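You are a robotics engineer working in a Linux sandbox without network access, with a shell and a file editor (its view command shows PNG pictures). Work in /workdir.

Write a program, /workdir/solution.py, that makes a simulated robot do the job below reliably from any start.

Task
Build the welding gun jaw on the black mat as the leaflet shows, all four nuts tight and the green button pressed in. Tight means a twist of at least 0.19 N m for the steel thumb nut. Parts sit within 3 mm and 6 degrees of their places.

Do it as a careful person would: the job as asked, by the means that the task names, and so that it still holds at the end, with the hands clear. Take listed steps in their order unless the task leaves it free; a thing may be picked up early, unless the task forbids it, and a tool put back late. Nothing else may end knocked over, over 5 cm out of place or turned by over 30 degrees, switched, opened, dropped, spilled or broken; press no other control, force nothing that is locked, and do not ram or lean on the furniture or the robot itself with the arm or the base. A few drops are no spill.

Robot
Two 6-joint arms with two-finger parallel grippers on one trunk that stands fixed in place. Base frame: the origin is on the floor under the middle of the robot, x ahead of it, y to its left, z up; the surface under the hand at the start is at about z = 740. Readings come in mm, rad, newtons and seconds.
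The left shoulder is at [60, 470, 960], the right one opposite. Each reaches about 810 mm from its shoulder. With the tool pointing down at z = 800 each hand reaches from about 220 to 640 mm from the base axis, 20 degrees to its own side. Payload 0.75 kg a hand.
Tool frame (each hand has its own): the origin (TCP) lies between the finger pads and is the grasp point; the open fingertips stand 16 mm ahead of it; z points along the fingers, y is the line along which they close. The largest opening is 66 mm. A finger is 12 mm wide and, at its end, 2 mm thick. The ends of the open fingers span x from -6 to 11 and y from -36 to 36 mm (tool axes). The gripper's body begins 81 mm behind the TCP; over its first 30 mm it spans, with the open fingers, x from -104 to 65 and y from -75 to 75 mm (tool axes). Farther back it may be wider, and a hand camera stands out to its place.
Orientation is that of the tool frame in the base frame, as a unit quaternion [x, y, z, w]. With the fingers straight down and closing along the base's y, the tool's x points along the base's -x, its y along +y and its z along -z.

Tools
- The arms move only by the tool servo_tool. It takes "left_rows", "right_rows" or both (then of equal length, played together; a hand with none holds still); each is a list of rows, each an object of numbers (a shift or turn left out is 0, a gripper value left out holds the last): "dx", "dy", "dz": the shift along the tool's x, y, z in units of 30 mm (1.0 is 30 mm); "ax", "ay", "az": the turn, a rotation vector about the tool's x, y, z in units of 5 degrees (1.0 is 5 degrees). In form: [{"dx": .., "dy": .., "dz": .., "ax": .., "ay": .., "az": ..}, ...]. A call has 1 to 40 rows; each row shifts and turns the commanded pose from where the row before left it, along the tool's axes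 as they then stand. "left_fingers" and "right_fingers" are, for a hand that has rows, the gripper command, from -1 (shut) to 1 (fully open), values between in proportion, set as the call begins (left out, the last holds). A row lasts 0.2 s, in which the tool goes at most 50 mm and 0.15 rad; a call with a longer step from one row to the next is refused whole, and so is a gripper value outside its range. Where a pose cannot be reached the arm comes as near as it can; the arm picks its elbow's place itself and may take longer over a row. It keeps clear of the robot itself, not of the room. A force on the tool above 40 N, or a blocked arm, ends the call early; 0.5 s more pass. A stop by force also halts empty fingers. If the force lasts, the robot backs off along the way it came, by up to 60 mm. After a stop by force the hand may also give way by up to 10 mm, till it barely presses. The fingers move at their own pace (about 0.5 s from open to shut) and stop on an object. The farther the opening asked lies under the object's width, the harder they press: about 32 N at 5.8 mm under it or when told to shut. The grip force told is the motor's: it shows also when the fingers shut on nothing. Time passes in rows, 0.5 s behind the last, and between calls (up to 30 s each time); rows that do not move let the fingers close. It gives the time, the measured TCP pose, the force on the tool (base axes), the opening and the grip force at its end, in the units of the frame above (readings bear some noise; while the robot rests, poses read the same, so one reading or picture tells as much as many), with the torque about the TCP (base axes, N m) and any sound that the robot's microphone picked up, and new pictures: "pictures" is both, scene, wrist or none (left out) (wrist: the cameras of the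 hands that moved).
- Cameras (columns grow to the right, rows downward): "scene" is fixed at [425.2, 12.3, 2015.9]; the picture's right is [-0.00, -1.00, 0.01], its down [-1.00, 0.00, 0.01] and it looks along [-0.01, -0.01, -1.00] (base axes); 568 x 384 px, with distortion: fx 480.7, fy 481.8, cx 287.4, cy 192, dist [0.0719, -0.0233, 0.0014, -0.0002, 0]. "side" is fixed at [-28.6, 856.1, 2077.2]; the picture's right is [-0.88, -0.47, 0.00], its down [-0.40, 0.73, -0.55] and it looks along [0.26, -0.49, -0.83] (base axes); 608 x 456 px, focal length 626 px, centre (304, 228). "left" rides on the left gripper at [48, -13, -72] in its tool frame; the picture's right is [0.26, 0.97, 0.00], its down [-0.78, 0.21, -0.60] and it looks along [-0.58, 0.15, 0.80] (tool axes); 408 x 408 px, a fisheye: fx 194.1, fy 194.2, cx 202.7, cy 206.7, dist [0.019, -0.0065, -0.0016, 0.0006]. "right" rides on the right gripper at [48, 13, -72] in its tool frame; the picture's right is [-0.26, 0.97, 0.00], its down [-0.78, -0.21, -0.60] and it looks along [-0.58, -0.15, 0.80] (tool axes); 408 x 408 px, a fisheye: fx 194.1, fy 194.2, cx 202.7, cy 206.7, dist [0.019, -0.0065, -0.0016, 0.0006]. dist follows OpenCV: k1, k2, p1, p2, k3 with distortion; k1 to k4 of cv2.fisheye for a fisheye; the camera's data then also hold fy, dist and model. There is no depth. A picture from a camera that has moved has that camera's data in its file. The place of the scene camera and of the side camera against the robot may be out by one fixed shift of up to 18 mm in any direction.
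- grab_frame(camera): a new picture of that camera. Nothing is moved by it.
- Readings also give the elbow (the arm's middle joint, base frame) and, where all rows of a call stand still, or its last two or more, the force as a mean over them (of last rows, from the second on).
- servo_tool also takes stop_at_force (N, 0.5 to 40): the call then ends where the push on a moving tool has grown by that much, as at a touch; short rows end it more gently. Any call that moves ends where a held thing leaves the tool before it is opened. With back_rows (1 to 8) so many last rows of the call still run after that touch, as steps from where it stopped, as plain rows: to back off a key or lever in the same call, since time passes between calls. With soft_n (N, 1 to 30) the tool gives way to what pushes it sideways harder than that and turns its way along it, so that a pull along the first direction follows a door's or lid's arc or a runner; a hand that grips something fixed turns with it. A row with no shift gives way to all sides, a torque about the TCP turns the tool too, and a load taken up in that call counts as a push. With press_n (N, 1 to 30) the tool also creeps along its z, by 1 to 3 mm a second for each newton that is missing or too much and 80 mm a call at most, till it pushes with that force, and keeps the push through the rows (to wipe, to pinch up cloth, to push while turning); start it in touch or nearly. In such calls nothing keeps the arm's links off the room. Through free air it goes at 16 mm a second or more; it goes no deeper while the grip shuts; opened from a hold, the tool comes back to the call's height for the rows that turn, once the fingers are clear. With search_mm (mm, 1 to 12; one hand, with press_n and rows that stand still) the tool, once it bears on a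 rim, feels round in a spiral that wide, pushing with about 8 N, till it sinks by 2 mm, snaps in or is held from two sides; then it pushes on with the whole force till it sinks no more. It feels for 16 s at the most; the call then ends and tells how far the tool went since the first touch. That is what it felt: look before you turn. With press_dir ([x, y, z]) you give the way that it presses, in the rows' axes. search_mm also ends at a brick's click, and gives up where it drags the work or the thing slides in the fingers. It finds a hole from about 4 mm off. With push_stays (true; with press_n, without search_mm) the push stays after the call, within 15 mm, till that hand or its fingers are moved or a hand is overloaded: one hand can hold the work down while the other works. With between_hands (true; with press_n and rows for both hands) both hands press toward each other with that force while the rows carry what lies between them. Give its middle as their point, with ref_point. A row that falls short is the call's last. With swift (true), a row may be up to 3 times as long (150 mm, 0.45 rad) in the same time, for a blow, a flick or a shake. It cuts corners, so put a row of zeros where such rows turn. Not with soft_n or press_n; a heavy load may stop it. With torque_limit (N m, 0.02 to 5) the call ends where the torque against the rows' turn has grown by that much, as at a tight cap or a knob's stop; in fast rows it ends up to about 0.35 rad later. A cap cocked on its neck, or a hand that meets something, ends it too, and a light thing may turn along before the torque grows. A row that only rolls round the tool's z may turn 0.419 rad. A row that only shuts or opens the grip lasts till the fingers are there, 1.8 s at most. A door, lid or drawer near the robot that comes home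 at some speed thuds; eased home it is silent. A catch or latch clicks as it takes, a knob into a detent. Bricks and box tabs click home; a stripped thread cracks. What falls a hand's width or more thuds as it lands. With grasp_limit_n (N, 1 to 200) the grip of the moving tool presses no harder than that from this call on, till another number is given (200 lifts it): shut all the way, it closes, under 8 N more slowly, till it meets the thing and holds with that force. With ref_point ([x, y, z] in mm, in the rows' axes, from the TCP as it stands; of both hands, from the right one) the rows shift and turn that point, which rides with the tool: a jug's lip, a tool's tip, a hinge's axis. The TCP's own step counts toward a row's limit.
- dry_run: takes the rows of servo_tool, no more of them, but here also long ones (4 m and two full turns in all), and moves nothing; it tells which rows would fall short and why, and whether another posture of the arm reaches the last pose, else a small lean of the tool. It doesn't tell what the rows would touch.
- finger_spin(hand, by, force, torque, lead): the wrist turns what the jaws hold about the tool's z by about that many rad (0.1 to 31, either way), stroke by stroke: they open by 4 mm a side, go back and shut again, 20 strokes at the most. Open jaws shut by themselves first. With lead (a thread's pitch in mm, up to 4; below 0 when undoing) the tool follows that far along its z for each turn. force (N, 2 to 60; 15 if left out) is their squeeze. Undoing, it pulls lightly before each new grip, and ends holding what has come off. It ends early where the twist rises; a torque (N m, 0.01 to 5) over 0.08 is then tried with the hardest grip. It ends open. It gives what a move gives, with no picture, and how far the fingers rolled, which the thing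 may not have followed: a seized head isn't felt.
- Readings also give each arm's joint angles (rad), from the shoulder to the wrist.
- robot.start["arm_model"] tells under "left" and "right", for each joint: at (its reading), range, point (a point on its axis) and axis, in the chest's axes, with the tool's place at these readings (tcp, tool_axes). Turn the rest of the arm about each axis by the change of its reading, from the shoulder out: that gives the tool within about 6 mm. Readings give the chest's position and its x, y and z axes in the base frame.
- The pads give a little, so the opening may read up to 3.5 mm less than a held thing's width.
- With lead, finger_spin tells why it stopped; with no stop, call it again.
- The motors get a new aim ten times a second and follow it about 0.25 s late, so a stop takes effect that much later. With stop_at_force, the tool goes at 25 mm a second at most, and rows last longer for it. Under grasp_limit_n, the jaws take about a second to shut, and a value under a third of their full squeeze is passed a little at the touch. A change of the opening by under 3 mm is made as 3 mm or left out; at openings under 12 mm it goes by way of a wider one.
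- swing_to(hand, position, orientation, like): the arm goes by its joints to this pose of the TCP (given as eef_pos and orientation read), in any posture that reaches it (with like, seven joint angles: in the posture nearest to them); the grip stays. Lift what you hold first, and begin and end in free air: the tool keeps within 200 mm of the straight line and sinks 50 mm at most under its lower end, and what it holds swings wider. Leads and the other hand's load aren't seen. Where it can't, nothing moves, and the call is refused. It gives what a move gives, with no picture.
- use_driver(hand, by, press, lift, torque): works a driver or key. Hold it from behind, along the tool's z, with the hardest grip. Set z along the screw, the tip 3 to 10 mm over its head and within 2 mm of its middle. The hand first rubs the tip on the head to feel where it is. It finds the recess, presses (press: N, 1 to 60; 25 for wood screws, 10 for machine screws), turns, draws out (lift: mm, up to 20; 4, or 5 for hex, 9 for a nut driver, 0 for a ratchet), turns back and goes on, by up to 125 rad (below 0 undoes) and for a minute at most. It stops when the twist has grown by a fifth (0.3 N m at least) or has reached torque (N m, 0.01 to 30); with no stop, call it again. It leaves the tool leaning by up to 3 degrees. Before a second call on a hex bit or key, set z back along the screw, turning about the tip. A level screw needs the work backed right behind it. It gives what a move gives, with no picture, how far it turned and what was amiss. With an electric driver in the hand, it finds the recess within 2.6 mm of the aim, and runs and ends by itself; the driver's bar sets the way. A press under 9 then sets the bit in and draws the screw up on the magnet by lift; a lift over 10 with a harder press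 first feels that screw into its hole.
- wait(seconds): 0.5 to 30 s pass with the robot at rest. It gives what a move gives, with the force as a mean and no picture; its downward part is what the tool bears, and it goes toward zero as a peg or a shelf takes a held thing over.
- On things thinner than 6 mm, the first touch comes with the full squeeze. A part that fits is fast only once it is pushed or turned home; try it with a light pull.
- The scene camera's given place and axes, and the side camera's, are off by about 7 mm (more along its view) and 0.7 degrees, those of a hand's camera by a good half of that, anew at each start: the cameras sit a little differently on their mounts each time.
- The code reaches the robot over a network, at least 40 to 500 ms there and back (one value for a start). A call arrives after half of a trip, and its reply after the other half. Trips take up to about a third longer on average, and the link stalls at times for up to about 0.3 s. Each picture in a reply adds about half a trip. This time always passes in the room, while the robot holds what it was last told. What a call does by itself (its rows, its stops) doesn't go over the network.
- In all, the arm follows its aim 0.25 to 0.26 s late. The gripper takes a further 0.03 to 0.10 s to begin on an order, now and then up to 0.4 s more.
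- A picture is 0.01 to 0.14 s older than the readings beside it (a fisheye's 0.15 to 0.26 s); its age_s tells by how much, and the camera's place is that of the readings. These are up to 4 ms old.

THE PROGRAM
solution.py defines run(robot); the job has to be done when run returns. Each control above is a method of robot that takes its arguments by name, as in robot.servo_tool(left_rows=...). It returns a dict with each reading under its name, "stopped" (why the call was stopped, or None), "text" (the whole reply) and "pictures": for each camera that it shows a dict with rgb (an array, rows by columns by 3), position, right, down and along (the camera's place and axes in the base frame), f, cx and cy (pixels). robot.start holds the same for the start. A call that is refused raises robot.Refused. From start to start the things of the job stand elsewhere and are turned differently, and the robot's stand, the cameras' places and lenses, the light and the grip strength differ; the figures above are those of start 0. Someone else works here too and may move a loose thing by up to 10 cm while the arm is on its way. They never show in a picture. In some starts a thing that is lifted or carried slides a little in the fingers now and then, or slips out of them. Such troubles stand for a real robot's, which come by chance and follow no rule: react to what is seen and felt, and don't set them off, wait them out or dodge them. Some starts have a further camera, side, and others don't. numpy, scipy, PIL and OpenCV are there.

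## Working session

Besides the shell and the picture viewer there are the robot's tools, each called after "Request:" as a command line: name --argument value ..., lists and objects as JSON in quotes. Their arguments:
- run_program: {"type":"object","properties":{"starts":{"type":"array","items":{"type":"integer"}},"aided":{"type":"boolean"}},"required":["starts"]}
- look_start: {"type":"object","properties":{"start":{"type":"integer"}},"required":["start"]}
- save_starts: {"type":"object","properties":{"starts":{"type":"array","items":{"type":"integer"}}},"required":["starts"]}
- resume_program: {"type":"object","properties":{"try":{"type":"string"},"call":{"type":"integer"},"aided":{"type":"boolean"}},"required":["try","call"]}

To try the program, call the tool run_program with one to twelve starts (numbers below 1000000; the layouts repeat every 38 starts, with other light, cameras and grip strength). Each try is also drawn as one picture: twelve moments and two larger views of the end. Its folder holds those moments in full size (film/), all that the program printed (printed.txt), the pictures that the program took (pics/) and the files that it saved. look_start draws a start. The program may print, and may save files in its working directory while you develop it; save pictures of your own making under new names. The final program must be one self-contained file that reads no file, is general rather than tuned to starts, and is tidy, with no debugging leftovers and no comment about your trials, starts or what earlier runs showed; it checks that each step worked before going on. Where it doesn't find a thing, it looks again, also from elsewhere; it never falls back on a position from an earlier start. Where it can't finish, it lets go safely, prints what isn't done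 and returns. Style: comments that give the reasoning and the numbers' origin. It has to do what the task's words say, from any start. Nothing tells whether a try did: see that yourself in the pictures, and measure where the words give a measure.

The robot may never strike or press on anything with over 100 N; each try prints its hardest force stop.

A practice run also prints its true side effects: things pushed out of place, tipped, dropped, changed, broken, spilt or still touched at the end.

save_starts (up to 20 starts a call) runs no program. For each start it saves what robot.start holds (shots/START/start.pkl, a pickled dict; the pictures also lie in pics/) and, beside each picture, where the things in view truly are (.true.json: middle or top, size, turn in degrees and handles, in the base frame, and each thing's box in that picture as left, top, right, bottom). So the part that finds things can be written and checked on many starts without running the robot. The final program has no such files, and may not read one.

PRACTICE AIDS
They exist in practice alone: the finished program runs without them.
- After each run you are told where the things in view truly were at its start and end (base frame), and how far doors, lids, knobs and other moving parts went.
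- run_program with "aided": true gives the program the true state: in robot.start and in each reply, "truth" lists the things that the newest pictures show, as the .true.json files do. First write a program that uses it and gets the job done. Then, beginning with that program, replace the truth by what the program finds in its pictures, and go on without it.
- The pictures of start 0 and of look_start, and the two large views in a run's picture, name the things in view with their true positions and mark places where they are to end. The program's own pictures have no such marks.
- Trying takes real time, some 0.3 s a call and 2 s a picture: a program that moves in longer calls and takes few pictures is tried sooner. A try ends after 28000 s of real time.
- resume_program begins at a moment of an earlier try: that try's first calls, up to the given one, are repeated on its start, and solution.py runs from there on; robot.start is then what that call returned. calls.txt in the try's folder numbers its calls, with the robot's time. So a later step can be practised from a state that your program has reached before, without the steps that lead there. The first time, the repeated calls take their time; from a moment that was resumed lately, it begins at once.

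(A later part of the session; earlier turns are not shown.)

```bash
cd /workdir && cat src/j_build.py
```

```text
# ----------------------------------------------------------------------------------------------
# Building: the leaflet's steps, and fitting a held part over its studs
# ----------------------------------------------------------------------------------------------
class Seat:
    """A part's place in the base plate's frame. gates: the heights at which a close fit begins on the way
    down. drop: how far the part may slide by itself, if the gripper has no room. tips: how it is
    expected to tip until the handle plate holds it down. on: the tipping seat that it lies on."""

    def __init__(self, kind, xy, z, gates, drop=0, tips=None, on=None, home=None):
        self.kind, self.T, self.gates, self.drop, self.tips, self.on, self.home = kind, flat_pose(*xy, z), gates, drop, tips, on, home
        self.thing, self.place, self.twist, self.done = None, None, 0, False

    @property
    def tipped(self):
        if self.on:
            return self.on.thing.local @ inverse(self.on.T)
        return np.eye(4) if self.tips is None else self.tips

    @property
    def steady(self):
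        return self.on is None and self.tips is None and self.kind not in (CYLINDER, PIN)


def tipping(edge, towards, degrees):
    """The motion of something that tips over an edge of what it lies on."""
    return pose(edge, rot(unit(np.cross(Z, towards)) * degrees * DEG)) @ pose(-np.array(edge))


def leaflet_steps():
    A, B, P, C = STUDS.values()
    between = np.add(A, B) / 2
    sleeves = 38.0  # the tops of the bush and the sleeves, 30 mm on the plate's 8
    # Both arms are heavier at their tubes, and tip as far as their holes' play or the mat lets them.
    straight = Seat(STRAIGHT, A, 14, [sleeves], 1, tipping((112.5, 0, 14), X, 4))
    hooked = Seat(HOOKED, P, 14, [sleeves], 1, tipping((142, 59, 14), (0.92, 0.38, 0), 6.5))
    return [Seat(BUSH, P, 8, [SHORT], 25), Seat(SLEEVE, A, 8, [LONG], 25), Seat(SLEEVE, B, 8, [LONG], 25),
            Seat(WHITE_WASHER, P, 8, [sleeves], 12), Seat(STRIP, between, 8, [sleeves], 5), straight, hooked,
            Seat(WHITE_WASHER, P, 32, [sleeves], 2, on=hooked), Seat(STRIP, between, 32, [sleeves], 2, on=straight),
            Seat(CYLINDER, C, 8, [SHORT], 1), Seat(SPACER, C, 20, [SHORT], 25), Seat(PIN, LEVER_HOLE, 14, [28, 20], 2, home=14),
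            Seat(TOP, A, 38, [LONG, SHORT], 1, home=38), Seat(BROWN_WASHER, A, 46, [LONG], 8), Seat(BROWN_WASHER, B, 46, [LONG], 8),
            # A nut sinks 3 mm before its thread begins, and is home 8 mm lower.
            *(Seat(NUT, stud, top - 3, [top + 1], 1, home=top - 11) for stud, top in ((A, LONG), (B, LONG), (P, SHORT), (C, SHORT))),
            Seat(BUTTON, BUTTON_HOLE, 43, [46], home=39)]


class Fitting:
    """Brings a held part down to its seat."""

    def __init__(self, builder, arm, seat, end):
        self.builder, self.arm, self.seat, self.end, self.base, self.thing = builder, arm, seat, end, builder.base, arm.held
        self.gate = seat.gates[0]
        self.grip = self.thing.local

    @property
    def place(self):
        """Where the part belongs, in the base plate's frame. The rod's eye and the pin go where the lever truly is."""
        T, scene = self.seat.T, self.builder.scene
        lever = lambda: apply(scene.one(HOOKED).local, (0, 50, 6))
        if self.seat.kind is CYLINDER:
            T = T @ flat_pose(0, 0, 0, azimuth(lever() - T[:3, 3]))
        if self.seat.kind is PIN:
            T = flat_pose(*(lever() if self.gate < 25 else apply(scene.one(CYLINDER).local, (125, 0, 20)))[:2], T[2, 3])
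        return T @ self.end["twin"]  # the look-alike that the part is held as

    @property
    def miss(self):
        return gap(self.place, inverse(self.base.T) @ self.thing.T)

    @property
    def height(self):
        """Of the part's lowest face, at the hole that is nearest to the fingers."""
        return self.seat.T[2, 3] + (apply(inverse(self.base.T) @ self.thing.T, self.key) - apply(self.place, self.key))[2]

    @property
    def askew(self):
        """Whether it has met a rim and swung in the pads; a part's play on its stud allows it 9 degrees at most."""
        return norm(self.miss[3:5]) > 11 * DEG

    @property
    def entered(self):
        """Whether it is past the gate's rim, and not beside it; a strip can rest on one sleeve while it dips onto the other."""
        other_end = 47.5 * abs(self.miss[4]) - 0.6 if self.seat.kind is STRIP else 0
        return self.height + max(other_end, 0) <= self.gate - 2.2 and norm(self.miss[:2]) < 5 and not self.askew

    @property
    def key(self):
        return np.array({STRAIGHT: (95, 0, 0), TOP: (55, 45, 0)}.get(self.seat.kind, (0, 0, 0)), float)

    def target(self, height, aside=(0, 0), turn=0):
        """The tool's pose for the part at this height. If a touch has tilted it in the pads, the tool doesn't follow."""
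        wanted = self.base.T @ shifted(self.place, np.r_[aside, height - self.seat.T[2, 3]]) @ flat_pose(0, 0, 0, turn)
        tool = wanted @ inverse(self.grip)
        tool = nudged(tool, gap(tool @ self.thing.local, wanted) * (0, 0, 0, 0, 0, not self.seat.kind.profile))
        return shifted(tool, apply(wanted, self.key) - apply(tool @ self.thing.local, self.key))

    def look(self, touched=True):
        arm, thing, scene = self.arm, self.thing, self.builder.scene
        thing.loosen(about_middle(thing.kind, thing.local, thing.wobble(0.3, 0.7)))
        if touched:
            self.base.loosen(Builder.JOSTLED)
        view = self.builder.watch(arm)
        for kind in {CYLINDER: (HOOKED,), PIN: (HOOKED, CYLINDER)}.get(thing.kind, ()):
            scene.one(kind).loosen(spread(0.2, (0.3, 0.3, 0.3 + 0.5 * touched)))
            self.builder.track(scene.one(kind), [view])
        scene.drop_views()
        if not touched:
            self.grip = thing.local

    def go(self, *heights, step=20.0, pace=8, touched=True):
        self.arm.follow(self.arm.line(*map(self.target, heights), step=step), pace, picture=True, free=not touched)
        self.look(touched)

    def wobble(self, height):
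        """Rubs the part round on the rim in a spiral, turning it a little to and fro, so that it drops in."""
        turns = np.arange(14) * np.pi / 4
        circle = np.minimum(1 + turns / 2, 3)[:, None] * np.c_[np.cos(turns), np.sin(turns)]
        twists = np.sin(1.5 * turns) * (0.8 * DEG if self.seat.kind in (STRIP, STRAIGHT, TOP) else 0)
        poses = [self.target(height, aside, twist) for aside, twist in zip(circle, twists)] + [self.target(height)]
        self.arm.follow([self.arm.tool.readings_for(T) for T in poses], picture=True, free=False)
        self.look()

    def approach(self):
        """Comes down to the studs' tops in free air, so that the last look is a close one."""
        if self.height > max(self.gate, LONG) + 25:
            self.go(max(self.gate, LONG) + 12, pace=12, touched=False)
        elif self.seat.kind in (CYLINDER, PIN):
            self.look(False)
        if self.gate < SHORT and self.seat.kind not in (PIN, BUTTON):
            self.go(LONG + 5, pace=12, touched=False)

    def enter(self, gate):
        """Gets the part past the rim at a gate."""
        self.gate = gate
        for _ in range(8):
            first = gate == self.seat.gates[0]
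            if self.askew:  # the tool takes the swing up in free air
                self.go(gate + 12, touched=False)
            self.go(*(gate + above for above in ((9, 3) if first else (2,))), touched=not first)
            depth = 8 if self.seat.on else 6  # the arm pushes with about 1.5 N for each mm that it falls short
            self.go(gate - depth, step=2, pace=3)
            if not self.entered and not self.askew:
                self.wobble(gate - depth + 1)
            if self.entered:
                return
        raise Trouble(f"the {self.seat.kind.name} does not go on")

    def lower(self):
        """Goes down to the seat in stages, so that a jam is met with 25 N at most. What still jams is left to slide by itself."""
        goal, jams = self.seat.T[2, 3] + self.end["rise"], 0
        while self.height > goal + 1.5 and jams < 2:
            before = self.height
            self.go(max(goal - 1, before - 16), step=5, pace=6)
            if self.height > max(goal + 1.5, before - 4):
                jams += 1
                self.wobble(max(self.height - 5, goal - 2))


class Screwing:
    """Runs a nut down its stud and tightens it, stroke by stroke.

    Where the arm cannot stand upright over the stud, the leaning hand swings round it on a cone.
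    """
    PITCH, HEAD, OPENING = 1.25, 10.0, 36.0  # an M8 thread; the middle of the nut's head; 6 mm clear on each side
    STEP = 7.5 * DEG
    # N m: where the nut plainly bears; as the task asks; and enough, since the pads slip at 0.22 to 0.33.
    SNUG, TIGHT, AMPLE = 0.1, 0.19, 0.28
    IDLE = 0.04  # the wrist's own friction, as it reads while a free nut is turned

    def __init__(self, builder, seat):
        self.builder, self.seat, self.nut, self.base = builder, seat, seat.thing, builder.base
        stroke = self.longest_stroke(0) or self.longest_stroke(1.5)
        if not stroke:
            raise Trouble("no hand can turn the nut")
        self.arm, self.grip, self.turns = stroke
        self.turn = None  # where on its way round the hand is

    @property
    def foot(self):
        return self.nut.local[2, 3]

    def tool(self, turn, foot, grip=None):
        return self.base.T @ flat_pose(*self.seat.T[:2, 3], foot, turn) @ (self.grip if grip is None else grip)

    def longest_stroke(self, grace):
        """The arm, the grip and the run of clockwise turns that have both reach and room all the way down, given grace (mm and degrees)."""
        ground = Ground([thing for thing in self.builder.scene.things if thing is not self.nut])
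        turns, best = -self.STEP * np.arange(96), (0,)
        # The first lean puts the wrist right over the stud. The tips stay 3 mm above the washer.
        for lean in (-PAD_X / (HAND + 11), *np.radians(np.r_[10:46:5, -10:-46:-5])):
            grip = pose(self.HEAD * Z, rot(Y * lean) @ DOWN) @ pose((-PAD_X, 0, 7 - TIP_Z))
            poses = np.array([[self.tool(turn, foot, grip) for turn in turns[:48]] for foot in (self.seat.home, LONG + 10)])
            for arm in self.builder.arms:
                slack, run = arm.tool.slack(poses).min(0), 0
                able = [s > (2 - 2 * grace) * DEG and ground.wants(arm, T, (24, self.OPENING))[1].max() < 1 + grace for s, T in zip(slack, poses[0])]
                for k, ok in enumerate(able + able):
                    run = min(run + 1, 44) * ok
                    worth = (run - 1) * (1 - abs(lean)) * (1 + 0.02 * (arm is self.builder.busy))
                    if worth > best[0]:
                        best = (worth, arm, grip, turns[k + 1 - run:k + 1])
        return best[0] and len(best[3]) >= (4 if grace else 7) and best[1:]

    def look(self):
        self.base.loosen(Builder.JOSTLED)
        self.nut.loosen(spread((0.05, 0.05, 0.7), (0.2, 0.2, 0)))
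        seen = self.builder.track(self.nut, [self.builder.watch(self.arm, self.nut)])
        self.builder.scene.drop_views()
        return seen

    def readings(self, turns, sink=0.0):
        """The joints' way through these turns, from where the shoulder and the elbow now are."""
        move = self.arm.by_wrist(self.tool(turns[0], self.foot), apply(self.base.T, (*self.seat.T[:2, 3], self.foot + self.HEAD)))
        return [self.arm.tool.readings_for(move @ self.tool(turn, self.foot - sink * (turns[0] - turn) / (2 * np.pi))) for turn in turns]

    def take_up(self, turn, within):
        """Opens, goes to a turn, and makes sure that the pads are at the nut's head, within so many mm sideways."""
        arm = self.arm
        if self.turn is None:
            self.builder.travel(arm, self.tool(turn, self.foot), opening=self.OPENING, picture=True)
            self.look()
            self.turn = turn
        back, self.turn = np.linspace(self.turn, turn, int(abs(self.turn - turn) / self.STEP + 1.5)), turn
        arm.follow([arm.q] * 3 + [arm.tool.readings_for(self.tool(turn, self.foot)) for turn in back], opening=self.OPENING, picture=True)
        if not self.look() and not self.look():
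            raise Trouble("the nut has come off its stud")
        for _ in range(3):
            miss = gap(self.tool(turn, self.foot), arm.T)[:3]
            if -2 - min(self.foot - self.seat.home, 1) < miss[2] < 2 and norm(miss[:2]) < within:
                break
            arm.follow(arm.line(self.tool(turn, self.foot)), 8)

    def twists(self, turns, steps):
        """Shuts the fingers and goes through turns, so many steps at a time. Yields the twist felt after each part."""
        arm, path = self.arm, self.readings(turns, self.PITCH)
        for k in range(1, len(path), steps):
            reply = arm.follow(path[:1] * 4 * (k == 1) + path[k:k + steps], free=False, opening=0, torque_limit=self.AMPLE)
            if arm.width < 20:
                raise Trouble("the fingers have lost the nut")
            self.turn = turns[np.argmin([norm(q - arm.q) for q in path])]
            yield reply[arm.side + "_wrist_torque"][2] - self.IDLE
            if reply["stopped"]:
                return

    def run_down(self):
        """Makes long strokes until the nut bears.

        Pads that go on slipping round a tight nut work their way off it. From snug to slipping is
        about 40 degrees, so for the last turns the twist is felt that often.
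        """
        for _ in range(int(12 * 2 * np.pi / (self.turns[0] - self.turns[-1])) + 3):
            self.take_up(self.turns[0], 4)
            left = self.foot - self.seat.home
            snug = any(twist > self.SNUG and left < 5 for twist in self.twists(self.turns, 5 if left < 3.7 else len(self.turns)))
            self.nut.local = shifted(self.nut.local, Z * (self.turn - self.turns[0]) / (2 * np.pi) * self.PITCH)
            if snug:
                return
        raise Trouble("the nut does not run down")

    def wrench(self):
        """One short stroke, which ends where the pads begin to slip over the head's twelve flats. Gives the greatest twist."""
        turns, peak = self.turns[max(len(self.turns) // 2 - 3, 0):][:7], 0
        self.take_up(turns[0], 2.5)
        for twist in self.twists(turns, 1):
            peak = max(peak, twist)
            if peak > self.AMPLE or self.TIGHT < peak > twist + 0.05:
                break
        return peak

    def tighten(self):
        """Turns the nut until its twist is ample, or is enough and rises no more from stroke to stroke. Gives that twist."""
        before = self.seat.twist
        if not before:
            self.run_down()
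        for _ in range(10):
            twist = self.wrench()
            if twist > self.AMPLE or min(twist, before) > self.TIGHT + 0.01 and abs(twist - before) < 0.035:
                break
            before = twist
        arm = self.arm
        arm.follow([arm.q] * 3 + arm.line(shifted(arm.T, 25 * Z)), 15, picture=True, opening=self.OPENING)
< truncated lines 282-397 >
...f.scene, self.arms, hindrances[0]).can_lift(3):
            return self.next_leg(thing, seat, (*stuck, hindrances[0]))
        if seat and not leg and not hindrances:  # a large neighbour may leave the fingers no room
            hindrances = [other for other in self.scene.all(*LARGE) if other is not thing and not other.built
                          and norm(other.cloud - apply(thing.T, thing.kind.centre)).min() < 40]
        if not leg and not hindrances:
            raise Trouble(f"there is no way to move the {thing.kind.name}")
        return leg, next(iter(hindrances), None)

    def carry(self, thing, seat=None):
        """Picks a part up and takes it one leg on."""
        if not self.examine(thing):
            return
        leg, hindrance = self.next_leg(thing, seat)
        if hindrance:
            return self.carry(hindrance)
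        arm, last = leg["arm"], leg["stop"].fussy
        self.close_on(thing, leg)
        self.take_hold(arm, thing)
        self.lift(arm, 35)
        end = self.bring(arm, [self.seat_stop(seat) if last else leg["stop"]])
        if not end:
            self.set_aside(arm)
        elif last:
            self.fit(arm, seat, end)
        else:
            self.put_down(arm, end)

    def fit(self, arm, seat, end):
        arm.tried.append(end["tool"])
        fitting = Fitting(self, arm, seat, end)
        try:
            fitting.approach()
            for gate in seat.gates:
                fitting.enter(gate)
            fitting.lower()
        except Trouble:  # if it has slipped out here, it may well have dropped into place; the check will tell
            arm.servo([{}] * 2)
            if not arm.emptied:
                raise
        seat.place = seat.tipped @ fitting.place
        thing = self.let_go(arm, end["opening"], self.base)
        thing.reset(seat.place, RESTING, self.base)
        seat.thing, thing.built = thing, True
        self.base.loosen(4 * self.JOSTLED)
        arm.follow(arm.line(shifted(arm.T, 25 * Z)), 15, picture=True, free=False)

    def check(self, seat, above):
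        """Makes sure that a part that has been let go sits in its place, at most so many mm high; if not, it counts as loose again.

        Gives the share of its lines that show.
        """
        thing, expected = seat.thing, seat.thing.local
        # One picture from above can mislead; before the part is taken off again, it is seen from two sides.
        # The pin's head looks much like the eye under it, so its likeness has to be the better.
        for views, least in ((lambda: [self.look(self.busy, thing)], 0.7 if seat.kind is PIN else 0.45), (lambda: self.look_round(thing), 0.4)):
            thing.reset(expected, about_middle(thing.kind, expected, thing.wobble((0.4, 0.4, 1.5), 1 if seat.steady else 1.5)), self.base)
            seen = self.track(thing, views(), least)
            self.scene.drop_views()
            off = apply(thing.local, thing.shape.middle) - apply(seat.place, thing.shape.middle)
            lowest = apply(thing.local, thing.shape.cloud)[:, 2].min() - seat.T[2, 3]  # tells if it lies on a rim, however it should tip
            if seen and norm(off[:2]) < 4 and max(off[2], lowest + 1) < above:
                thing.sure = seat.steady
                return seen
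        seat.thing, thing.built = None, False
        thing.hang_on(None)
        raise Trouble(f"the {seat.kind.name} does not sit right")

    def press(self, thing, forces):
        """Pushes on a part with the shut fingertips, with one force after another until it snaps in."""
        top = np.r_[thing.kind.centre[:2], thing.kind.height]
        tips = [pose(top, rot(Z * turn * DEG) @ rot(Y * lean * DEG) @ DOWN) @ pose((-PAD_X, 0, -TIP_Z))
                for lean in range(-45, 46, 3) for turn in range(0, 1 if thing.kind.profile else 360, 30)]
        grips = dict(T=np.array(tips), width=np.zeros(len(tips)), cost=np.zeros(len(tips)))
        leg = Planner(self.scene, self.arms, thing).plan([Stop(thing.kind, thing.T, 15, 0, True)], (), grips, self.arms, 2)
        if not leg:
            raise Trouble(f"no hand can press the {thing.kind.name}")
        arm, tool = leg["arm"], inverse(self.base.T) @ leg["end"]["tool"]
        self.travel(arm, self.base.T @ tool, picture=True, opening=0)
        for above in (5, -2):
            self.glance(arm)
            arm.follow(arm.line(shifted(self.base.T @ tool, above * Z)), 6, picture=True, free=above > 0)
        self.glance(arm)
        for force in forces:
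            if "snap" in arm.push(force)["text"]:
                break
        arm.follow(arm.line(shifted(arm.T, 25 * Z)), 15, picture=True, opening=OPEN, free=False)
        self.base.loosen(self.JOSTLED)
        thing.loosen(spread((0, 0, 2), 0))
        self.track(thing, [self.watch(arm, thing)])
        self.scene.drop_views()

    def square_up(self):
        """Turns the hooked arm back on its bush, if a touch has taken its lever's hole out of the eye's reach. Tells whether it was in reach."""
        hooked, swivelling = self.scene.one(HOOKED), [thing for thing in self.scene.all(HOOKED, CYLINDER) if thing.built]
        views = self.look_round(hooked)
        for thing in swivelling:
            thing.loosen(spread(0.2, (0.3, 0.3, 4)))
            self.track(thing, views)
        self.scene.drop_views()
        turn = -heading(hooked.local)
        if abs(turn) < 2 * DEG or self.swivels >= 6:  # that is 1.7 mm at the hole, which the pin's and the cylinder's play make up for
            return True
        self.swivels += 1
        pivot = flat_pose(*STUDS["P"], 0)
        goal = pivot @ flat_pose(0, 0, 0, turn) @ inverse(pivot) @ hooked.local
        leg = Planner(self.scene, self.arms, hooked).plan([Stop(HOOKED, self.base.T @ goal, 10, 2)], (), grips_of(HOOKED, HOOKED_ENDS), grace=2)
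        if not leg:
            return True
        arm, grip = leg["arm"], inverse(leg["seen at"]) @ leg["start"]["tool"]
        self.close_on(hooked, leg)
        for _ in range(2):
            arm.follow(arm.line(self.base.T @ goal @ grip, step=4), 6, free=False)
        hooked.local = goal
        self.base.loosen(4 * self.JOSTLED)
        self.withdraw(arm, leg["start"]["opening"])
        return False

    def withdraw(self, arm, opening):
        """Lets go of a part of the work, and rises clear of it."""
        arm.servo([{}] * 3, opening=opening)
        arm.follow(arm.line(shifted(arm.T, 25 * Z)), 15, picture=True, free=False)
        self.glance(arm)

    def tighten(self, seat):
        seat.twist = Screwing(self, seat).tighten()
        return True

    def work_at(self, seat):
        """Does the next thing that one step of the leaflet needs, and tells whether that was the last."""
        if not seat.thing:
            if seat.kind in (CYLINDER, PIN) and not self.square_up():
                return False
            spare = [thing for thing in self.scene.all(seat.kind) if not thing.built]
            if spare:
                self.carry(min(spare, key=lambda thing: norm(thing.middle - self.base.middle)), seat)
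            else:
                self.search(seat.kind)
            return False
        seen = self.check(seat, 6.5 if seat.kind is PIN else 4)
        for arm in self.arms:
            arm.tried = []
        high = lambda: apply(seat.thing.local, seat.thing.kind.centre)[2] - seat.thing.kind.centre[2] > seat.home + 1.8
        # The pin binds if the eye and the lever's hole are not quite in line, and the plate has the tipped arms to level.
        if seat.kind in (PIN, TOP) and high() or seat.kind is PIN and seen < 0.7:
            self.press(seat.thing, (8,) if seat.kind is PIN else (25,))
            self.check(seat, 2.6)
        if seat.kind is NUT:
            self.tighten(seat)
        if seat.kind is BUTTON:
            self.press(seat.thing, (12, 20, 30))
            if high():
                raise Trouble("the button has not gone in")
        seat.done = True
        return True

    def slide_leg(self, handle, goal):
        planner = Planner(self.scene, self.arms, handle)
        legs = (planner.plan([Stop(handle.kind, goal @ handle.local, 10, 80)], grace=grace) for grace in (0, 1.5))
        return next(filter(None, legs), None)

    def outlook(self, place):
        """What will stand where, with 5 mm to spare, once the base plate has been slid to a place and the jaw is built on it."""
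        way = [Ghost(BASE.shape, nudged(self.base.T, share * gap(self.base.T, place))) for share in (0.25, 0.5, 0.75, 1)]
        return way + [Ghost(seat.kind.shape, place @ shifted(seat.T, 5 * Z)) for seat in self.seats if seat.kind in LARGE or seat.kind is NUT]

    def workplace(self, handle):
        """Where the base plate has to be for the hands to reach all seats: as it lies, if that will do."""
        telling = [seat for seat in self.seats if seat.kind in (STRAIGHT, HOOKED, CYLINDER, TOP)] + self.seats[-3:-1]  # and the far nuts

        def efforts(base):
            stops = [self.seat_stop(seat, base) for seat in telling]
            for stop, seat in zip(stops, telling):
                stop.rate(self.arms, {name: column[Planner.grips(seat.kind)["cost"] < 0.5] for name, column in Planner.grips(seat.kind).items()})
            return np.array([stop.best.min() * (0.5 if seat.kind is NUT else 1) for stop, seat in zip(stops, telling)])

        # An effort of 0.6 is a lean of about 25 degrees, and 1.4 one of 40. Only the latter is worth a long way.
        worst = efforts(self.base.T)[:4].max()
        if worst < 0.6:
            return self.base.T
        ground = Ground([thing for thing in self.scene.things if thing is not self.base and not thing.built and thing.kind not in SMALL])
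        loose = Ground([thing for thing in self.scene.all(*SMALL) if not thing.built])
        places = []
        for x, y, turn in itertools.product(range(-45, 136 if worst > 1.4 else 16, 15), (0, -15, -30, -45), (-12, 0, 12)):
            T = self.base.T @ flat_pose(x + 60, y + 50, 0, turn * DEG) @ pose((-60, -50, 0))
            taken = np.vstack([apply(ghost.T, ghost.shape.cloud[::4]) for ghost in self.outlook(T)])
            if ground.under(taken, 7).max() < TABLE + 4:
                # Each mm that the plate hangs over the mat's edge (25 mm off at the left and the front) counts extra.
                cost = efforts(T).sum() + 0.003 * np.hypot(x, y) + 0.01 * (abs(turn) + max(-x - 25, 0) + max(-y - 25, 0))
                places.append((cost + 0.3 * (loose.under(taken, 5).max() > TABLE + 4), T))
        places.sort(key=lambda entry: entry[0])
        return next((T for cost, T in places[:30] if cost < np.inf and self.slide_leg(handle, T)), self.base.T)

    def make_room(self):
        """Clears away one small part that the work will bury or shield from the hands. Tells whether there was none."""
        ghosts = self.scene.ghosts
        coming = Ground(ghosts)
        for thing in self.scene.all(*SMALL):
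            if not thing.built and min(norm(apply(ghost.T, ghost.shape.cloud) - thing.middle).min() for ghost in ghosts) < 150:
                buried = coming.under(thing.cloud, 5).max() > TABLE + 4
                if (buried or not Planner(self.scene, self.arms, thing, ghosts).can_lift(1.5)) and Planner(self.scene, self.arms, thing).can_lift(3):
                    self.carry(thing)
                    return False
        return True

    def slide(self, handle, goal, within):
        """Draws the base plate to a pose on the mat by a part that sits on it. Tells whether it has got within so many mm."""
        base, mat = self.base, self.scene.one(MAT)
        miss = lambda: norm((apply(mat.T @ goal, BASE.shape.cloud) - base.cloud)[:, :2]).max()
        if miss() < within:
            return True
        leg = self.slide_leg(handle, mat.T @ goal)
        if not leg:
            raise Trouble("no hand can slide the base plate")
        arm, level = leg["arm"], np.array([1, 1, 0, 0, 0, 1])
        self.close_on(handle, leg)
        first, lag = arm.T, 3
        try:
            base.hang_on(arm.tool)
            for _ in range(12):
                # The plate's friction keeps the soft arm behind its aim, so the aim lies that much beyond the goal.
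                # The finished jaw weighs 2 kg, and slides more easily if the hand bears some of that.
                lacks = gap(arm.T, mat.T @ goal @ inverse(base.T) @ arm.T) * level
                lead = np.r_[lag * unit(lacks[:3]) + 5 * Z * (handle.kind is TOP), np.clip(3 * lacks[3:], -3 * DEG, 3 * DEG)]
                aim = nudged(first, gap(first, arm.T) * level + lacks + lead)
                arm.follow(arm.line(aim), 10, picture=True, free=False)
                lag = min(norm(gap(arm.T, aim)[:2]), 15)
                base.loosen(spread(1.5, 1))
                self.glance(arm)
                if miss() < 0.6 * within:
                    break
            arm.follow([arm.q], free=False)
        finally:
            base.hang_on(None)
            base.reset(flat_pose(*base.T[:2, 3], (mat.T @ goal)[2, 3], heading(base.T)), RESTING + 4 * self.JOSTLED)
        self.withdraw(arm, leg["start"]["opening"])
        return miss() < within

    def attempt(self, step, *arguments, patience=3):
        """A step that helps, but without which the job may still succeed."""
        try:
            self.persist(step, *arguments, patience=patience)
        except Trouble as trouble:
            print("Going on although", trouble)

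    def build(self):
        if not self.base:
            self.persist(self.survey, patience=3)
            self.persist(self.take_stock)
        for before, seat in zip([None] + self.seats, self.seats):
            # The first strip is the first part by which a hand can both draw and turn the plate.
            if seat.kind is STRAIGHT and not seat.thing:
                place = self.workplace(before.thing)
                self.scene.ghosts = self.outlook(place)
                self.attempt(self.make_room)
                self.attempt(self.slide, before.thing, inverse(self.scene.one(MAT).T) @ place, 6)
            # A nut eases off a little while the others draw the plate down, so all get a second turn.
            if seat.kind is BUTTON and not seat.thing:
                for other in self.seats:
                    if other.kind is NUT:
                        self.attempt(self.tighten, other)
            if not seat.done:
                self.persist(self.work_at, seat)
        self.attempt(self.slide, self.scene.one(TOP), self.found_at, 2.3, patience=2)

    def leave(self):
        """Empties the busy hand, if need be, and takes it away from the work."""
        self.lost = []
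        self.attempt(lambda: self.park() or True)

    def undone(self):
        return [f"{seat.kind.name} (step {k})" for k, seat in enumerate(self.seats, 1)
                if not seat.done or seat.kind is NUT and seat.twist < Screwing.TIGHT]
```

```bash
cd /workdir && sed -n 280,400p src/j_build.py; cat src/k_main.py
```

```text
        arm = self.arm
        arm.follow([arm.q] * 3 + arm.line(shifted(arm.T, 25 * Z)), 15, picture=True, opening=self.OPENING)
        return max(twist, before)


Ghost = namedtuple("Ghost", "shape T")  # something that is yet to come


class Builder(Hands):
    JOSTLED = spread((0.8, 0.8, 0), (0, 0, 0.4))  # the base plate lies loose, and any touch may shift it

    def __init__(self, robot):
        super().__init__(robot)
        self.seats = leaflet_steps()
        self.surveys, self.swivels = 0, 0
        self.found_at = None  # the base plate's pose on the mat at the start

    @property
    def base(self):
        return self.scene.one(BASE)

    def survey(self):
        """Looks over the whole bench with both hands' cameras, and finds what is on it."""
        scene, again = self.scene, self.surveys % 2 == 1
        self.surveys += 1
        for arm in self.arms:
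            arm.swing(arm.tool.solve(self.home(arm)))
        for arm in self.arms:
            for T in self.stations(arm, again):
                q = arm.tool.readings_for(T)
                arm.follow(np.linspace(arm.q, q, int(abs(q - arm.q).max() / 0.12) + 2)[1:], picture=True, opening=OPEN)
                scene.take(arm, arm.reply["pictures"].pop(arm.side))
            arm.swing(arm.tool.solve(self.home(arm)))
            views = [view for view in scene.views if view.arm is arm]
            arm.wood = wood_colour(views)
            if not arm.calibrated:
                arm.calibrated = any(scene.calibrate(views[k:k + 2]) for k in range(0, len(views) - 1, 2))
        if not scene.find_furniture():
            raise Trouble("the base plate was not found")
        scene.find_small(Relief(scene.views))
        scene.drop_views()
        self.found_at = inverse(scene.one(MAT).T) @ self.base.T
        return True

    @property
    def work(self):
        """The base plate, and what sits on it in a known pose."""
        return [self.base] + [seat.thing for seat in self.seats if seat.thing and seat.thing.sure]

    def watch(self, arm, unsure=None):
        """A look at the work, and a second with more doubt if the work doesn't show where it should."""
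        for least in (0.55, 0.45):
            view = self.look(arm, unsure)
            work = [thing for thing in self.work if thing is not unsure]
            found = [thing for thing in work if thing in view.used]
            if found and view.steadied.share(*found) > least or not self.scene.sightings(view, work, least=25):
                return view
            self.base.loosen(50 * self.JOSTLED)
        raise Trouble("the base plate is not where it was")

    def find_work(self):
        """Makes sure where the base plate is, since a mishap may have shoved it far."""
        scene, base, work = self.scene, self.base, self.work
        marker = next((thing for thing in work if thing.kind is TOP), base)
        believed, offset = base.T, inverse(marker.T) @ base.T

        def fit_at(T):
            base.reset(T, about_middle(BASE, T, RESTING + spread((5, 5, 0), (0, 0, 3))))
            match = scene.fit(scene.views, work)
            return match.share() if match else 0, match

        try:
            for thing in work:
                thing.sure = False
            self.look_round(base)
            share, match = fit_at(believed)
            if share < 0.65:
                relief, loose = Relief(self.visit(self.round_about(base.middle))), [t for t in scene.all(TOP) if not t.built]
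                found = relief.search(marker.kind, np.eye(3), marker.T[2, 3] - TABLE, scene.random, loose, "black" if marker is base else None)
                share, match = fit_at(max([believed] + [T @ offset for _, T in found], key=lambda T: fit_at(T)[0]))
            if share < 0.5:
                fit_at(believed)
                raise Trouble("the base plate was not found again")
            match.keep()
        finally:
            scene.drop_views()
            for thing in work:
                thing.sure = True

    def recover(self):
        super().recover()
        if self.base:
            self.find_work()

    def seat_stop(self, seat, base=None):
        lift = (LONG if seat.kind not in (PIN, BUTTON) else seat.gates[0]) + 6 - seat.T[2, 3]
        raised = apply(seat.tipped, seat.T[:3, 3])[2] - seat.T[2, 3] + 1 if seat.on and base is None else 0
        return Stop(seat.kind, (self.base.T if base is None else base) @ shifted(seat.T, raised * Z), lift, seat.drop, True)

    def next_leg(self, thing, seat, stuck=()):
        """A leg that takes a part towards its seat, or (with no seat) out of the way; or else a part that has to go first.

        Parts go by way of the bench where they have to be turned over or change hands.
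        """
        planner = Planner(self.scene, self.arms, thing, stuck)
        goals = [self.seat_stop(seat)] if seat else planner.spots(thing.middle)
        hindrances = [rider for T in [thing.T] + [goal.T for goal in goals[:1]] for rider in planner.riders(T)] if thing.kind in LARGE else []
        leg, spots = None, []
        # The margins shrink until there is a way, and for a part that has been round the bench to no avail.
        for grace in () if hindrances else (0, 1.5, 3, 5)[min(thing.legs // 3, 2):]:
            leg = planner.plan(goals, spots, grace=grace)
            if seat and not spots and (not leg or leg["cost"] > 2.3):
                spots = planner.spots((thing.middle + self.base.middle) / 2)
                leg = planner.plan(goals, spots, grace=grace)
            if leg:
                hindrances = sorted(leg["start"]["blockers"] | leg["end"]["blockers"] if seat else (), key=lambda other: norm(other.middle - thing.middle))
                break
        if hindrances and not Planner(self.scene, self.arms, hindrances[0]).can_lift(3):
            return self.next_leg(thing, seat, (*stuck, hindrances[0]))
        if seat and not leg and not hindrances:  # a large neighbour may leave the fingers no room
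            hindrances = [other for other in self.scene.all(*LARGE) if other is not thing and not other.built


def run(robot):
    builder = Builder(robot)
    try:
        builder.build()
    except Exception as error:  # whatever it was, the hand must not stay in the work
        builder.upset = True
        print("Giving up:", error)
    builder.leave()
    undone = builder.undone()
    print("Not done: " + ", ".join(undone) if undone else "The jaw is built, its nuts are tight and the button is in.")
```

```bash
cd /workdir && cat lg.sh; sed -n '/SEAT 6/,$p' runs/047_start9/log.txt | grep -v "REPLY servo_tool None stops so far\| o[0-9]* [lr] " | cut -c1-200 | head -120
```

```text
#!/bin/bash
# lg.sh run [tail] [all]
f=$( [ -d runs/$1 ] && echo runs/$1 || ls -d runs/$1*|head -1)/log.txt
if [ -z "$3" ]; then grep -v '^\[[0-9]* [0-9]*s\]    o' $f | grep -v '^    \|~~~' | cut -c1-190 | tail -${2:-60}; else cut -c1-190 $f | tail -$2; fi
[202 663s] SEAT 6 hooked arm wall 801 cpu 88
[204 670s]    REPLY swing_to None stops so far: 1, the hardest at 40 N
[206 679s]   plan NONE cpu0.0
[206 679s]   plan left g0 cost 2.66 tilt 15 q6 -89 open 48 rise 0.0  -> spot [360.  23. 740.] tilt 15 q6 -136 open 48 rise 0.0  cpu0.1
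[210 689s]   hold w31.6 mid [ 16.11 -22.01  14.44]
[210 689s]   lift strain 7.3 loads 7.2 at [358. 284. 758.]
[211 691s]   plan left g4 cost 1.17  -> GOAL [360.  23. 740.] tilt 15 q6 -136 open 49 rise 0.0  cpu0.0
[217 712s]   plan right g0 cost 1.34 tilt 15 q6 135 open 48 rise 0.0  -> GOAL [ 526. -189.  757.] tilt 15 q6 93 open 48 rise 0.0  cpu0.0
[219 719s]    REPLY swing_to None stops so far: 1, the hardest at 40 N
[223 731s]   hold w31.6 mid [-12.18  22.     9.13]
[223 731s]   lift strain 11.4 loads 11.4 at [361.  -5. 760.]
[224 733s]   plan right g4 cost 1.21  -> GOAL [ 526. -189.  757.] tilt 15 q6 93 open 49 rise 0.0  cpu0.0
[226 740s]      gate 38.0 h 76.3 miss [ 0.2   2.05  0.68  0.16 -0.42]
[227 742s]      gate 38.0 h 66.8 miss [-0.14 -0.88 -0.16 -0.05 -0.1 ]
[228 744s]      gate 38.0 h 42.4 miss [-0.25  1.29 -0.02 -0.12  0.18]
[229 747s]      gate 38.0 h 31.0 miss [ 0.12 -0.44 -0.22 -0.07  0.08]
[230 749s]      gate 38.0 h 15.1 miss [ 0.19 -0.07  0.08 -0.1  -0.04]
[232 752s]   RESULT [-0.87 -0.38  0.34] z 15.6 tilt 4.7 base [453.1  -81.64] -78.6
[232 752s]     TRUE hooked copper arm [153.   69.   20.8] yaw -78.0 tilt 5 foot/top [ 0.7 42.7]
[232 752s] SEAT 7 white washer wall 866 cpu 90
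[234 759s]    REPLY swing_to None stops so far: 1, the hardest at 40 N
[236 768s]   confirm white washer True [640. 332. 768.] [('washer', 177, 0.57, 26), ('washer', 158, 0.88, 0), ('washer', 95, 0.35, 63)] cpu0.7
[236 768s]   plan NONE cpu0.0
[236 768s]   plan left g0 cost 2.92 tilt 15 q6 2 open 64 rise 0.0  -> spot [380.   0. 740.] tilt 15 q6 6 open 64 rise 0.0  cpu1.3
[239 777s]   hold w45.4 mid [ 2.26 -0.01 17.39]
[240 779s]   plan left g4 cost 1.10  -> GOAL [380.   0. 740.] tilt 15 q6 6 open 62 rise 0.4  cpu0.0
[246 799s]   confirm white washer True [378.   2. 742.] [('washer', 338, 0.97, 1)] cpu0.3
[246 799s]   plan right g0 cost 1.35 tilt 1 q6 55 open 64 rise 0.6  -> GOAL [ 526. -190.  778.] tilt 0 q6 -40 open 64 rise 0.0  cpu0.3
[248 807s]    REPLY swing_to None stops so far: 1, the hardest at 40 N
[252 818s]   hold w45.4 mid [ 3.16  0.01 14.92]
[253 821s]   plan right g4 cost 1.04  -> GOAL [ 526. -190.  778.] tilt 0 q6 -40 open 62 rise 0.0  cpu0.0
[255 828s]      gate 38.0 h 66.5 miss [-0.54 -0.3   0.37 -0.23  0.1 ]
[256 830s]      gate 38.0 h 41.4 miss [ 1.22  0.84 -0.08 -0.18  0.13]
[257 832s]      gate 38.0 h 31.7 miss [-0.66  0.66 -0.24  0.06  0.14]
[259 836s]   RESULT [-0.38 -0.03  0.47] z 34.0 tilt 4.3 base [453.27 -81.92] -78.8
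[259 836s]     TRUE white thrust washer [115.5  47.1  36.9] yaw -64.0 tilt 5 foot/top [31.7 42.7]
[259 836s]     TRUE white thrust washer [113.3  46.6  10.9] yaw -168.0 tilt 1 foot/top [ 8.7 14.7]
[259 836s] SEAT 8 brown strip wall 929 cpu 94
[261 846s]   plan right g0 cost 1.20 tilt 0 q6 -62 open 46 rise 0.0  -> GOAL [ 463. -128.  785.] tilt 0 q6 -61 open 46 rise 1.4  cpu0.1
[264 855s]   hold w28.8 mid [ 3.77  0.   13.24]
[265 857s]   plan right g4 cost 1.09  -> GOAL [ 463. -128.  785.] tilt 0 q6 -61 open 46 rise 2.0  cpu0.0
[267 864s]      gate 38.0 h 72.7 miss [-0.5  -1.39 -0.48  0.34  0.23]
[268 866s]      gate 38.0 h 65.4 miss [ 0.08 -2.18 -0.46 -0.25  0.35]
[269 868s]      gate 38.0 h 41.4 miss [ 0.33  1.09 -0.39 -0.34 -0.2 ]
[270 871s]      gate 38.0 h 33.4 miss [ 0.6   0.62  0.28  0.28 -0.19]
[272 875s]   RESULT [-2.16  0.17 -6.57] z 34.7 tilt 5.5 base [453.17 -81.76] -78.6
[272 875s]     TRUE brown insulating strip [42.6 -2.7 34.8] yaw -78.0 tilt 0 foot/top [32.7 38.7]
[272 875s]     TRUE brown insulating strip [42.4 -3.7 10.8] yaw -79.0 tilt 0 foot/top [ 8.7 14.7]
[272 875s] SEAT 9 air cylinder wall 966 cpu 95
[274 882s]   SQUARE True lever [119.63  99.74  20.38] yaw 0.1 cyl -87.1
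[274 882s]     TRUE hooked copper arm [153.   68.9  20.9] yaw -78.0 tilt 5 foot/top [ 0.7 42.7]
[276 890s]   plan right g0 cost 1.85 tilt 22 q6 67 open 41 rise 0.0  -> GOAL [550. -57. 751.] tilt 22 q6 100 open 41 rise 0.0  cpu0.1
[279 903s]   hold w25.4 mid [-4.94 -0.   12.52]
[279 903s]   lift strain 7.8 loads 7.8 at [ 469. -368.  767.]
[280 905s]   plan right g4 cost 1.65  -> GOAL [550. -57. 751.] tilt 22 q6 100 open 42 rise 2.0  cpu0.0
[282 913s]    track air cylinder 0.70
[282 913s]      gate 57.0 h 70.9 miss [ 0.8  -1.37 -2.8  -0.   -0.41]
[283 916s]      gate 57.0 h 57.8 miss [ 0.42 -1.53 -0.29  0.15 -0.14]
[284 918s]    track air cylinder 0.70
[284 918s]      gate 57.0 h 54.1 miss [ 0.02 -0.16  0.12  0.39  0.43]
[285 921s]      gate 57.0 h 41.4 miss [-0.07 -0.38  0.38  0.18  0.64]
[286 923s]    track air cylinder 0.61
[286 923s]      gate 57.0 h 40.1 miss [-0.89 -0.77  0.33  4.79  2.2 ]
[286 923s]      wobble
[287 928s]      gate 57.0 h 41.8 miss [-0.51 -0.54  0.47  8.26  0.89]
[288 930s]      gate 57.0 h 41.3 miss [-0.61 -0.52  0.75  9.5   1.52]
[288 930s]      wobble
[289 935s]      gate 57.0 h 41.1 miss [-0.66 -0.51  0.81  8.56  0.94]
[291 940s]    track air cylinder 0.00
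[293 949s]    track air cylinder 0.00
[293 949s]   TROUBLE the air cylinder does not sit right
[296 953s]    REPLY swing_to None stops so far: 1, the hardest at 40 N
[299 961s]   WORK at [454. -81.] -79.2 cpu0.2
[301 968s]   SQUARE True lever [118.78 100.17  20.61] yaw 0.7 cyl -79.3
[301 968s]     TRUE hooked copper arm [151.8  69.6  21. ] yaw -78.0 tilt 5 foot/top [ 0.7 42.7]
[301 968s]     TRUE small air cylinder [51.1 97.  46.1] yaw -78.0 tilt 8 foot/top [21.7 70.7]
[303 975s]    track air cylinder 0.00
[303 975s]   SEARCH air cylinder [ 562.53 -117.49  755.  ]
[310 1000s]    REPLY swing_to None stops so far: 1, the hardest at 40 N
[333 1085s]    REPLY swing_to None stops so far: 1, the hardest at 40 N
[347 1144s]    REPLY swing_to None stops so far: 1, the hardest at 40 N
[365 1216s]    REPLY swing_to None stops so far: 1, the hardest at 40 N
[374 1250s]   TROUBLE the air cylinder was not found
[377 1257s]    REPLY swing_to None stops so far: 1, the hardest at 40 N
[385 1289s]   WORK at [453.9 -80.7] -79.1 cpu1.5
[387 1296s] Traceback (most recent call last):
  File "solution.py", line 3199, in run
    try: main(robot)
         ~~~~^^^^^^^
  File "solution.py", line 3260, in main
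    try: B.build()
         ~~~~~~~^^
  File "solution.py", line 3077, in build
    self.persist(self.work_at, seat)
    ~~~~~~~~~~~~^^^^^^^^^^^^^^^^^^^^
  File "solution.py", line 2411, in persist
    if step(*arguments):
       ~~~~^^^^^^^^^^^^
  File "solution.py", line 3163, in g
    t=time.process_time();r=f(self,*a,**k)
                            ~^^^^^^^^^^^^^
  File "solution.py", line 2946, in work_at
    if seat.kind in (CYLINDER, PIN) and not self.square_up():
                                            ~~~~~~~~~~~~~~^^
  File "solution.py", line 3164, in g
    if after: after(self,r,time.process_time()-t,*a,**k)
              ~~~~~^^^^^^^^^^^^^^^^^^^^^^^^^^^^^^^^^^^^^
  File "solution.py", line 3257, in <lambda>
    spy(Builder,'square_up',lambda s,r,dt:(say('  SQUARE',r,'lever',apply(s.scene.one(HOOKED).local,(0,50,6)),'yaw',round(heading(s.scene.one(HOOKED).local)/DEG,1),'cyl',round(heading(s.scene.one(CYLI
                                                                                                                                                                                        ^^^^^^^^^^^^^^^^
AttributeError: 'NoneType' object has no attribute 'local'

[387 1296s] CHECKPOINT fail
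```

```bash
cd /workdir && cat mo.py; sed -n '/SEAT 9/,/TROUBLE/p' runs/047_start9/log.txt | grep " o[0-9]* [lr] " | cut -c1-100
```

```text
import sys,cv2,vis,glob
# mo.py run "3 4 5" [x0 x1 y0 y1] [cols]
run=(glob.glob('runs/'+sys.argv[1])+glob.glob('runs/'+sys.argv[1]+'*'))[0];c=list(map(int,sys.argv[3].split())) if len(sys.argv)>3 else [200,620,100,520]
ims=[]
for k in sys.argv[2].split():
    im=cv2.imread(f'{run}/o{int(k):03d}.jpg')[c[2]:c[3],c[0]:c[1],::-1].copy();cv2.putText(im,k,(4,16),0,.6,(255,255,0),2);ims.append(im)
vis.save('a',vis.mont(ims,int(sys.argv[4]) if len(sys.argv)>4 else 4))
[273 878s]    o168 r 0.83 s0.9 n4 F[ 6.08  2.58 -1.17] w65.8 z864 cpu0.0
[274 882s]    o169 r 0.84 s1.5 n6 F[-1.67 -1.17 -0.38] w65.8 z867 cpu0.0
[275 887s]    o170 r 0.85 s0.7 n5 F[ 4.78  1.88 -1.16] w65.8 z851 cpu0.0
[276 890s]    o171 r 0.89 s0.8 n4 F[ 0.91  0.35 -2.46] w65.8 z855 cpu0.0
[277 899s]    o172 r 0.83 s1.3 n3 F[-4.56 -0.38  1.01] w40.8 z802 cpu0.0
[278 901s]    o173 r 0.77 s1.5 n2 F[-1.79 -0.6   1.77] w40.8 z767 cpu0.0
[280 905s]    o174 r 0.82 s1.2 n3 F[-0.25 -0.14 -4.68] w25.4 z801 cpu0.0
[281 911s]    o175 r 0.89 s1.9 n4 F[-9.59 -5.42 -2.04] w25.4 z865 cpu0.0
[282 913s]    o176 r 0.91 s2.0 n4 F[2.51 1.13 0.11] w25.4 z841 cpu0.2
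[283 916s]    o177 r 0.92 s1.1 n4 F[-2.73 -1.66 -0.22] w25.4 z828 cpu0.0
[284 918s]    o178 r 0.79 s1.3 n4 F[-9.2  -5.4  -0.23] w25.4 z824 cpu0.2
[285 921s]    o179 r 0.84 s1.1 n4 F[ 0.81 -0.98  2.34] w25.4 z812 cpu0.0
[286 923s]    o180 r 0.82 s1.4 n4 F[-7.07 -7.36  7.25] w25.4 z804 cpu0.2
[287 928s]    o181 r 0.83 s1.1 n4 F[-0.49 -0.45  1.72] w25.4 z803 cpu0.1
[288 930s]    o182 r 0.83 s1.9 n4 F[-8.92 -6.98 12.2 ] w25.6 z802 cpu0.1
[289 935s]    o183 r 0.82 s1.7 n4 F[-9.08 -5.28  2.61] w25.6 z802 cpu0.0
[291 940s]    o184 r 0.78 s0.7 n5 F[-0.94 -0.27 -2.51] w42.4 z825 cpu0.0
[292 945s]    o185 r 0.86 s1.4 n5 F[ 7.22  5.74 -1.06] w66.0 z862 cpu0.0
[293 949s]    o186 r 0.78 s2.8 n5 F[ 3.28  2.15 -1.44] w66.0 z863 cpu0.0
```

```bash
cd /workdir && python3 mo.py 047_start9 "178 179 182 184 185 186" "100 716 0 616" 3; sed -n '/^CYLINDER/,/^[A-Z_]* = /p' src/c_parts.py; grep -n "HOOKED" src/c_parts.py
```

```text
CYLINDER = Kind("air cylinder", [box(16, 26, -13.5, 13.5, 0, 27.4, "black", 3), box(26, 77, -12.3, 12.3, 1.4, 26, "steel", 3),
                                 box(77, 87.5, -13.5, 13.5, 0, 27.4, "black", 3), post(0, 0, 0, 11.5, 21.8, "black"), hole(0, 0, 0, 11.5, 9.6),
                                 post(125, 0, 12, 20, 17, "steel"), hole(125, 0, 12, 20, 8), rod((87.5, 0, 15), (117, 0, 15), 2.9, "steel", (False, False))],
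                # It may lie on any of its four sides. Held by the round rod, it can be rolled from one to the next.
                grips=[pinch((x, 0, 13.7), 25, abs(x - 52) / 100, roll=roll) for x in (52, 44, 60) for roll in (0, 90, 180, 270)]
                + [pinch((99, 0, 15), 5.8, 1.2, roll=roll) for roll in (45, 135, 225, 315)] + [pinch((0, 0, 6), 21.8, 1.2, yaw) for yaw in (-30, 30)],
                rests=[rot(X * a * np.pi / 2) for a in (0, 1, -1, 2)], mass=0.12)
TOP = Kind("handle plate", [slab(PLATE, 0, 7.7, "blue"), box(31.4, 86.6, 39, 57.2, 7.7, 38.5, "black"), hole(*BUTTON_HOLE, 0, 7.7, 12.2)]
80:HOOKED = Kind("hooked arm", [slab([(-71, -16), (31, -16), (35, -12), (35, 12), (31, 16), (-71, 16), (-75, 12), (-75, -12)], 0, 17.6, "steel"),
84:HOOKED_ENDS = [pinch((105, 36, 9), 15.6), pinch((-52, 0, 9), 32, 0.3)]  # the grips that turn it on its bush; the farther out, the finer
103:LARGE = (STRIP, STRAIGHT, HOOKED, CYLINDER, TOP)
```

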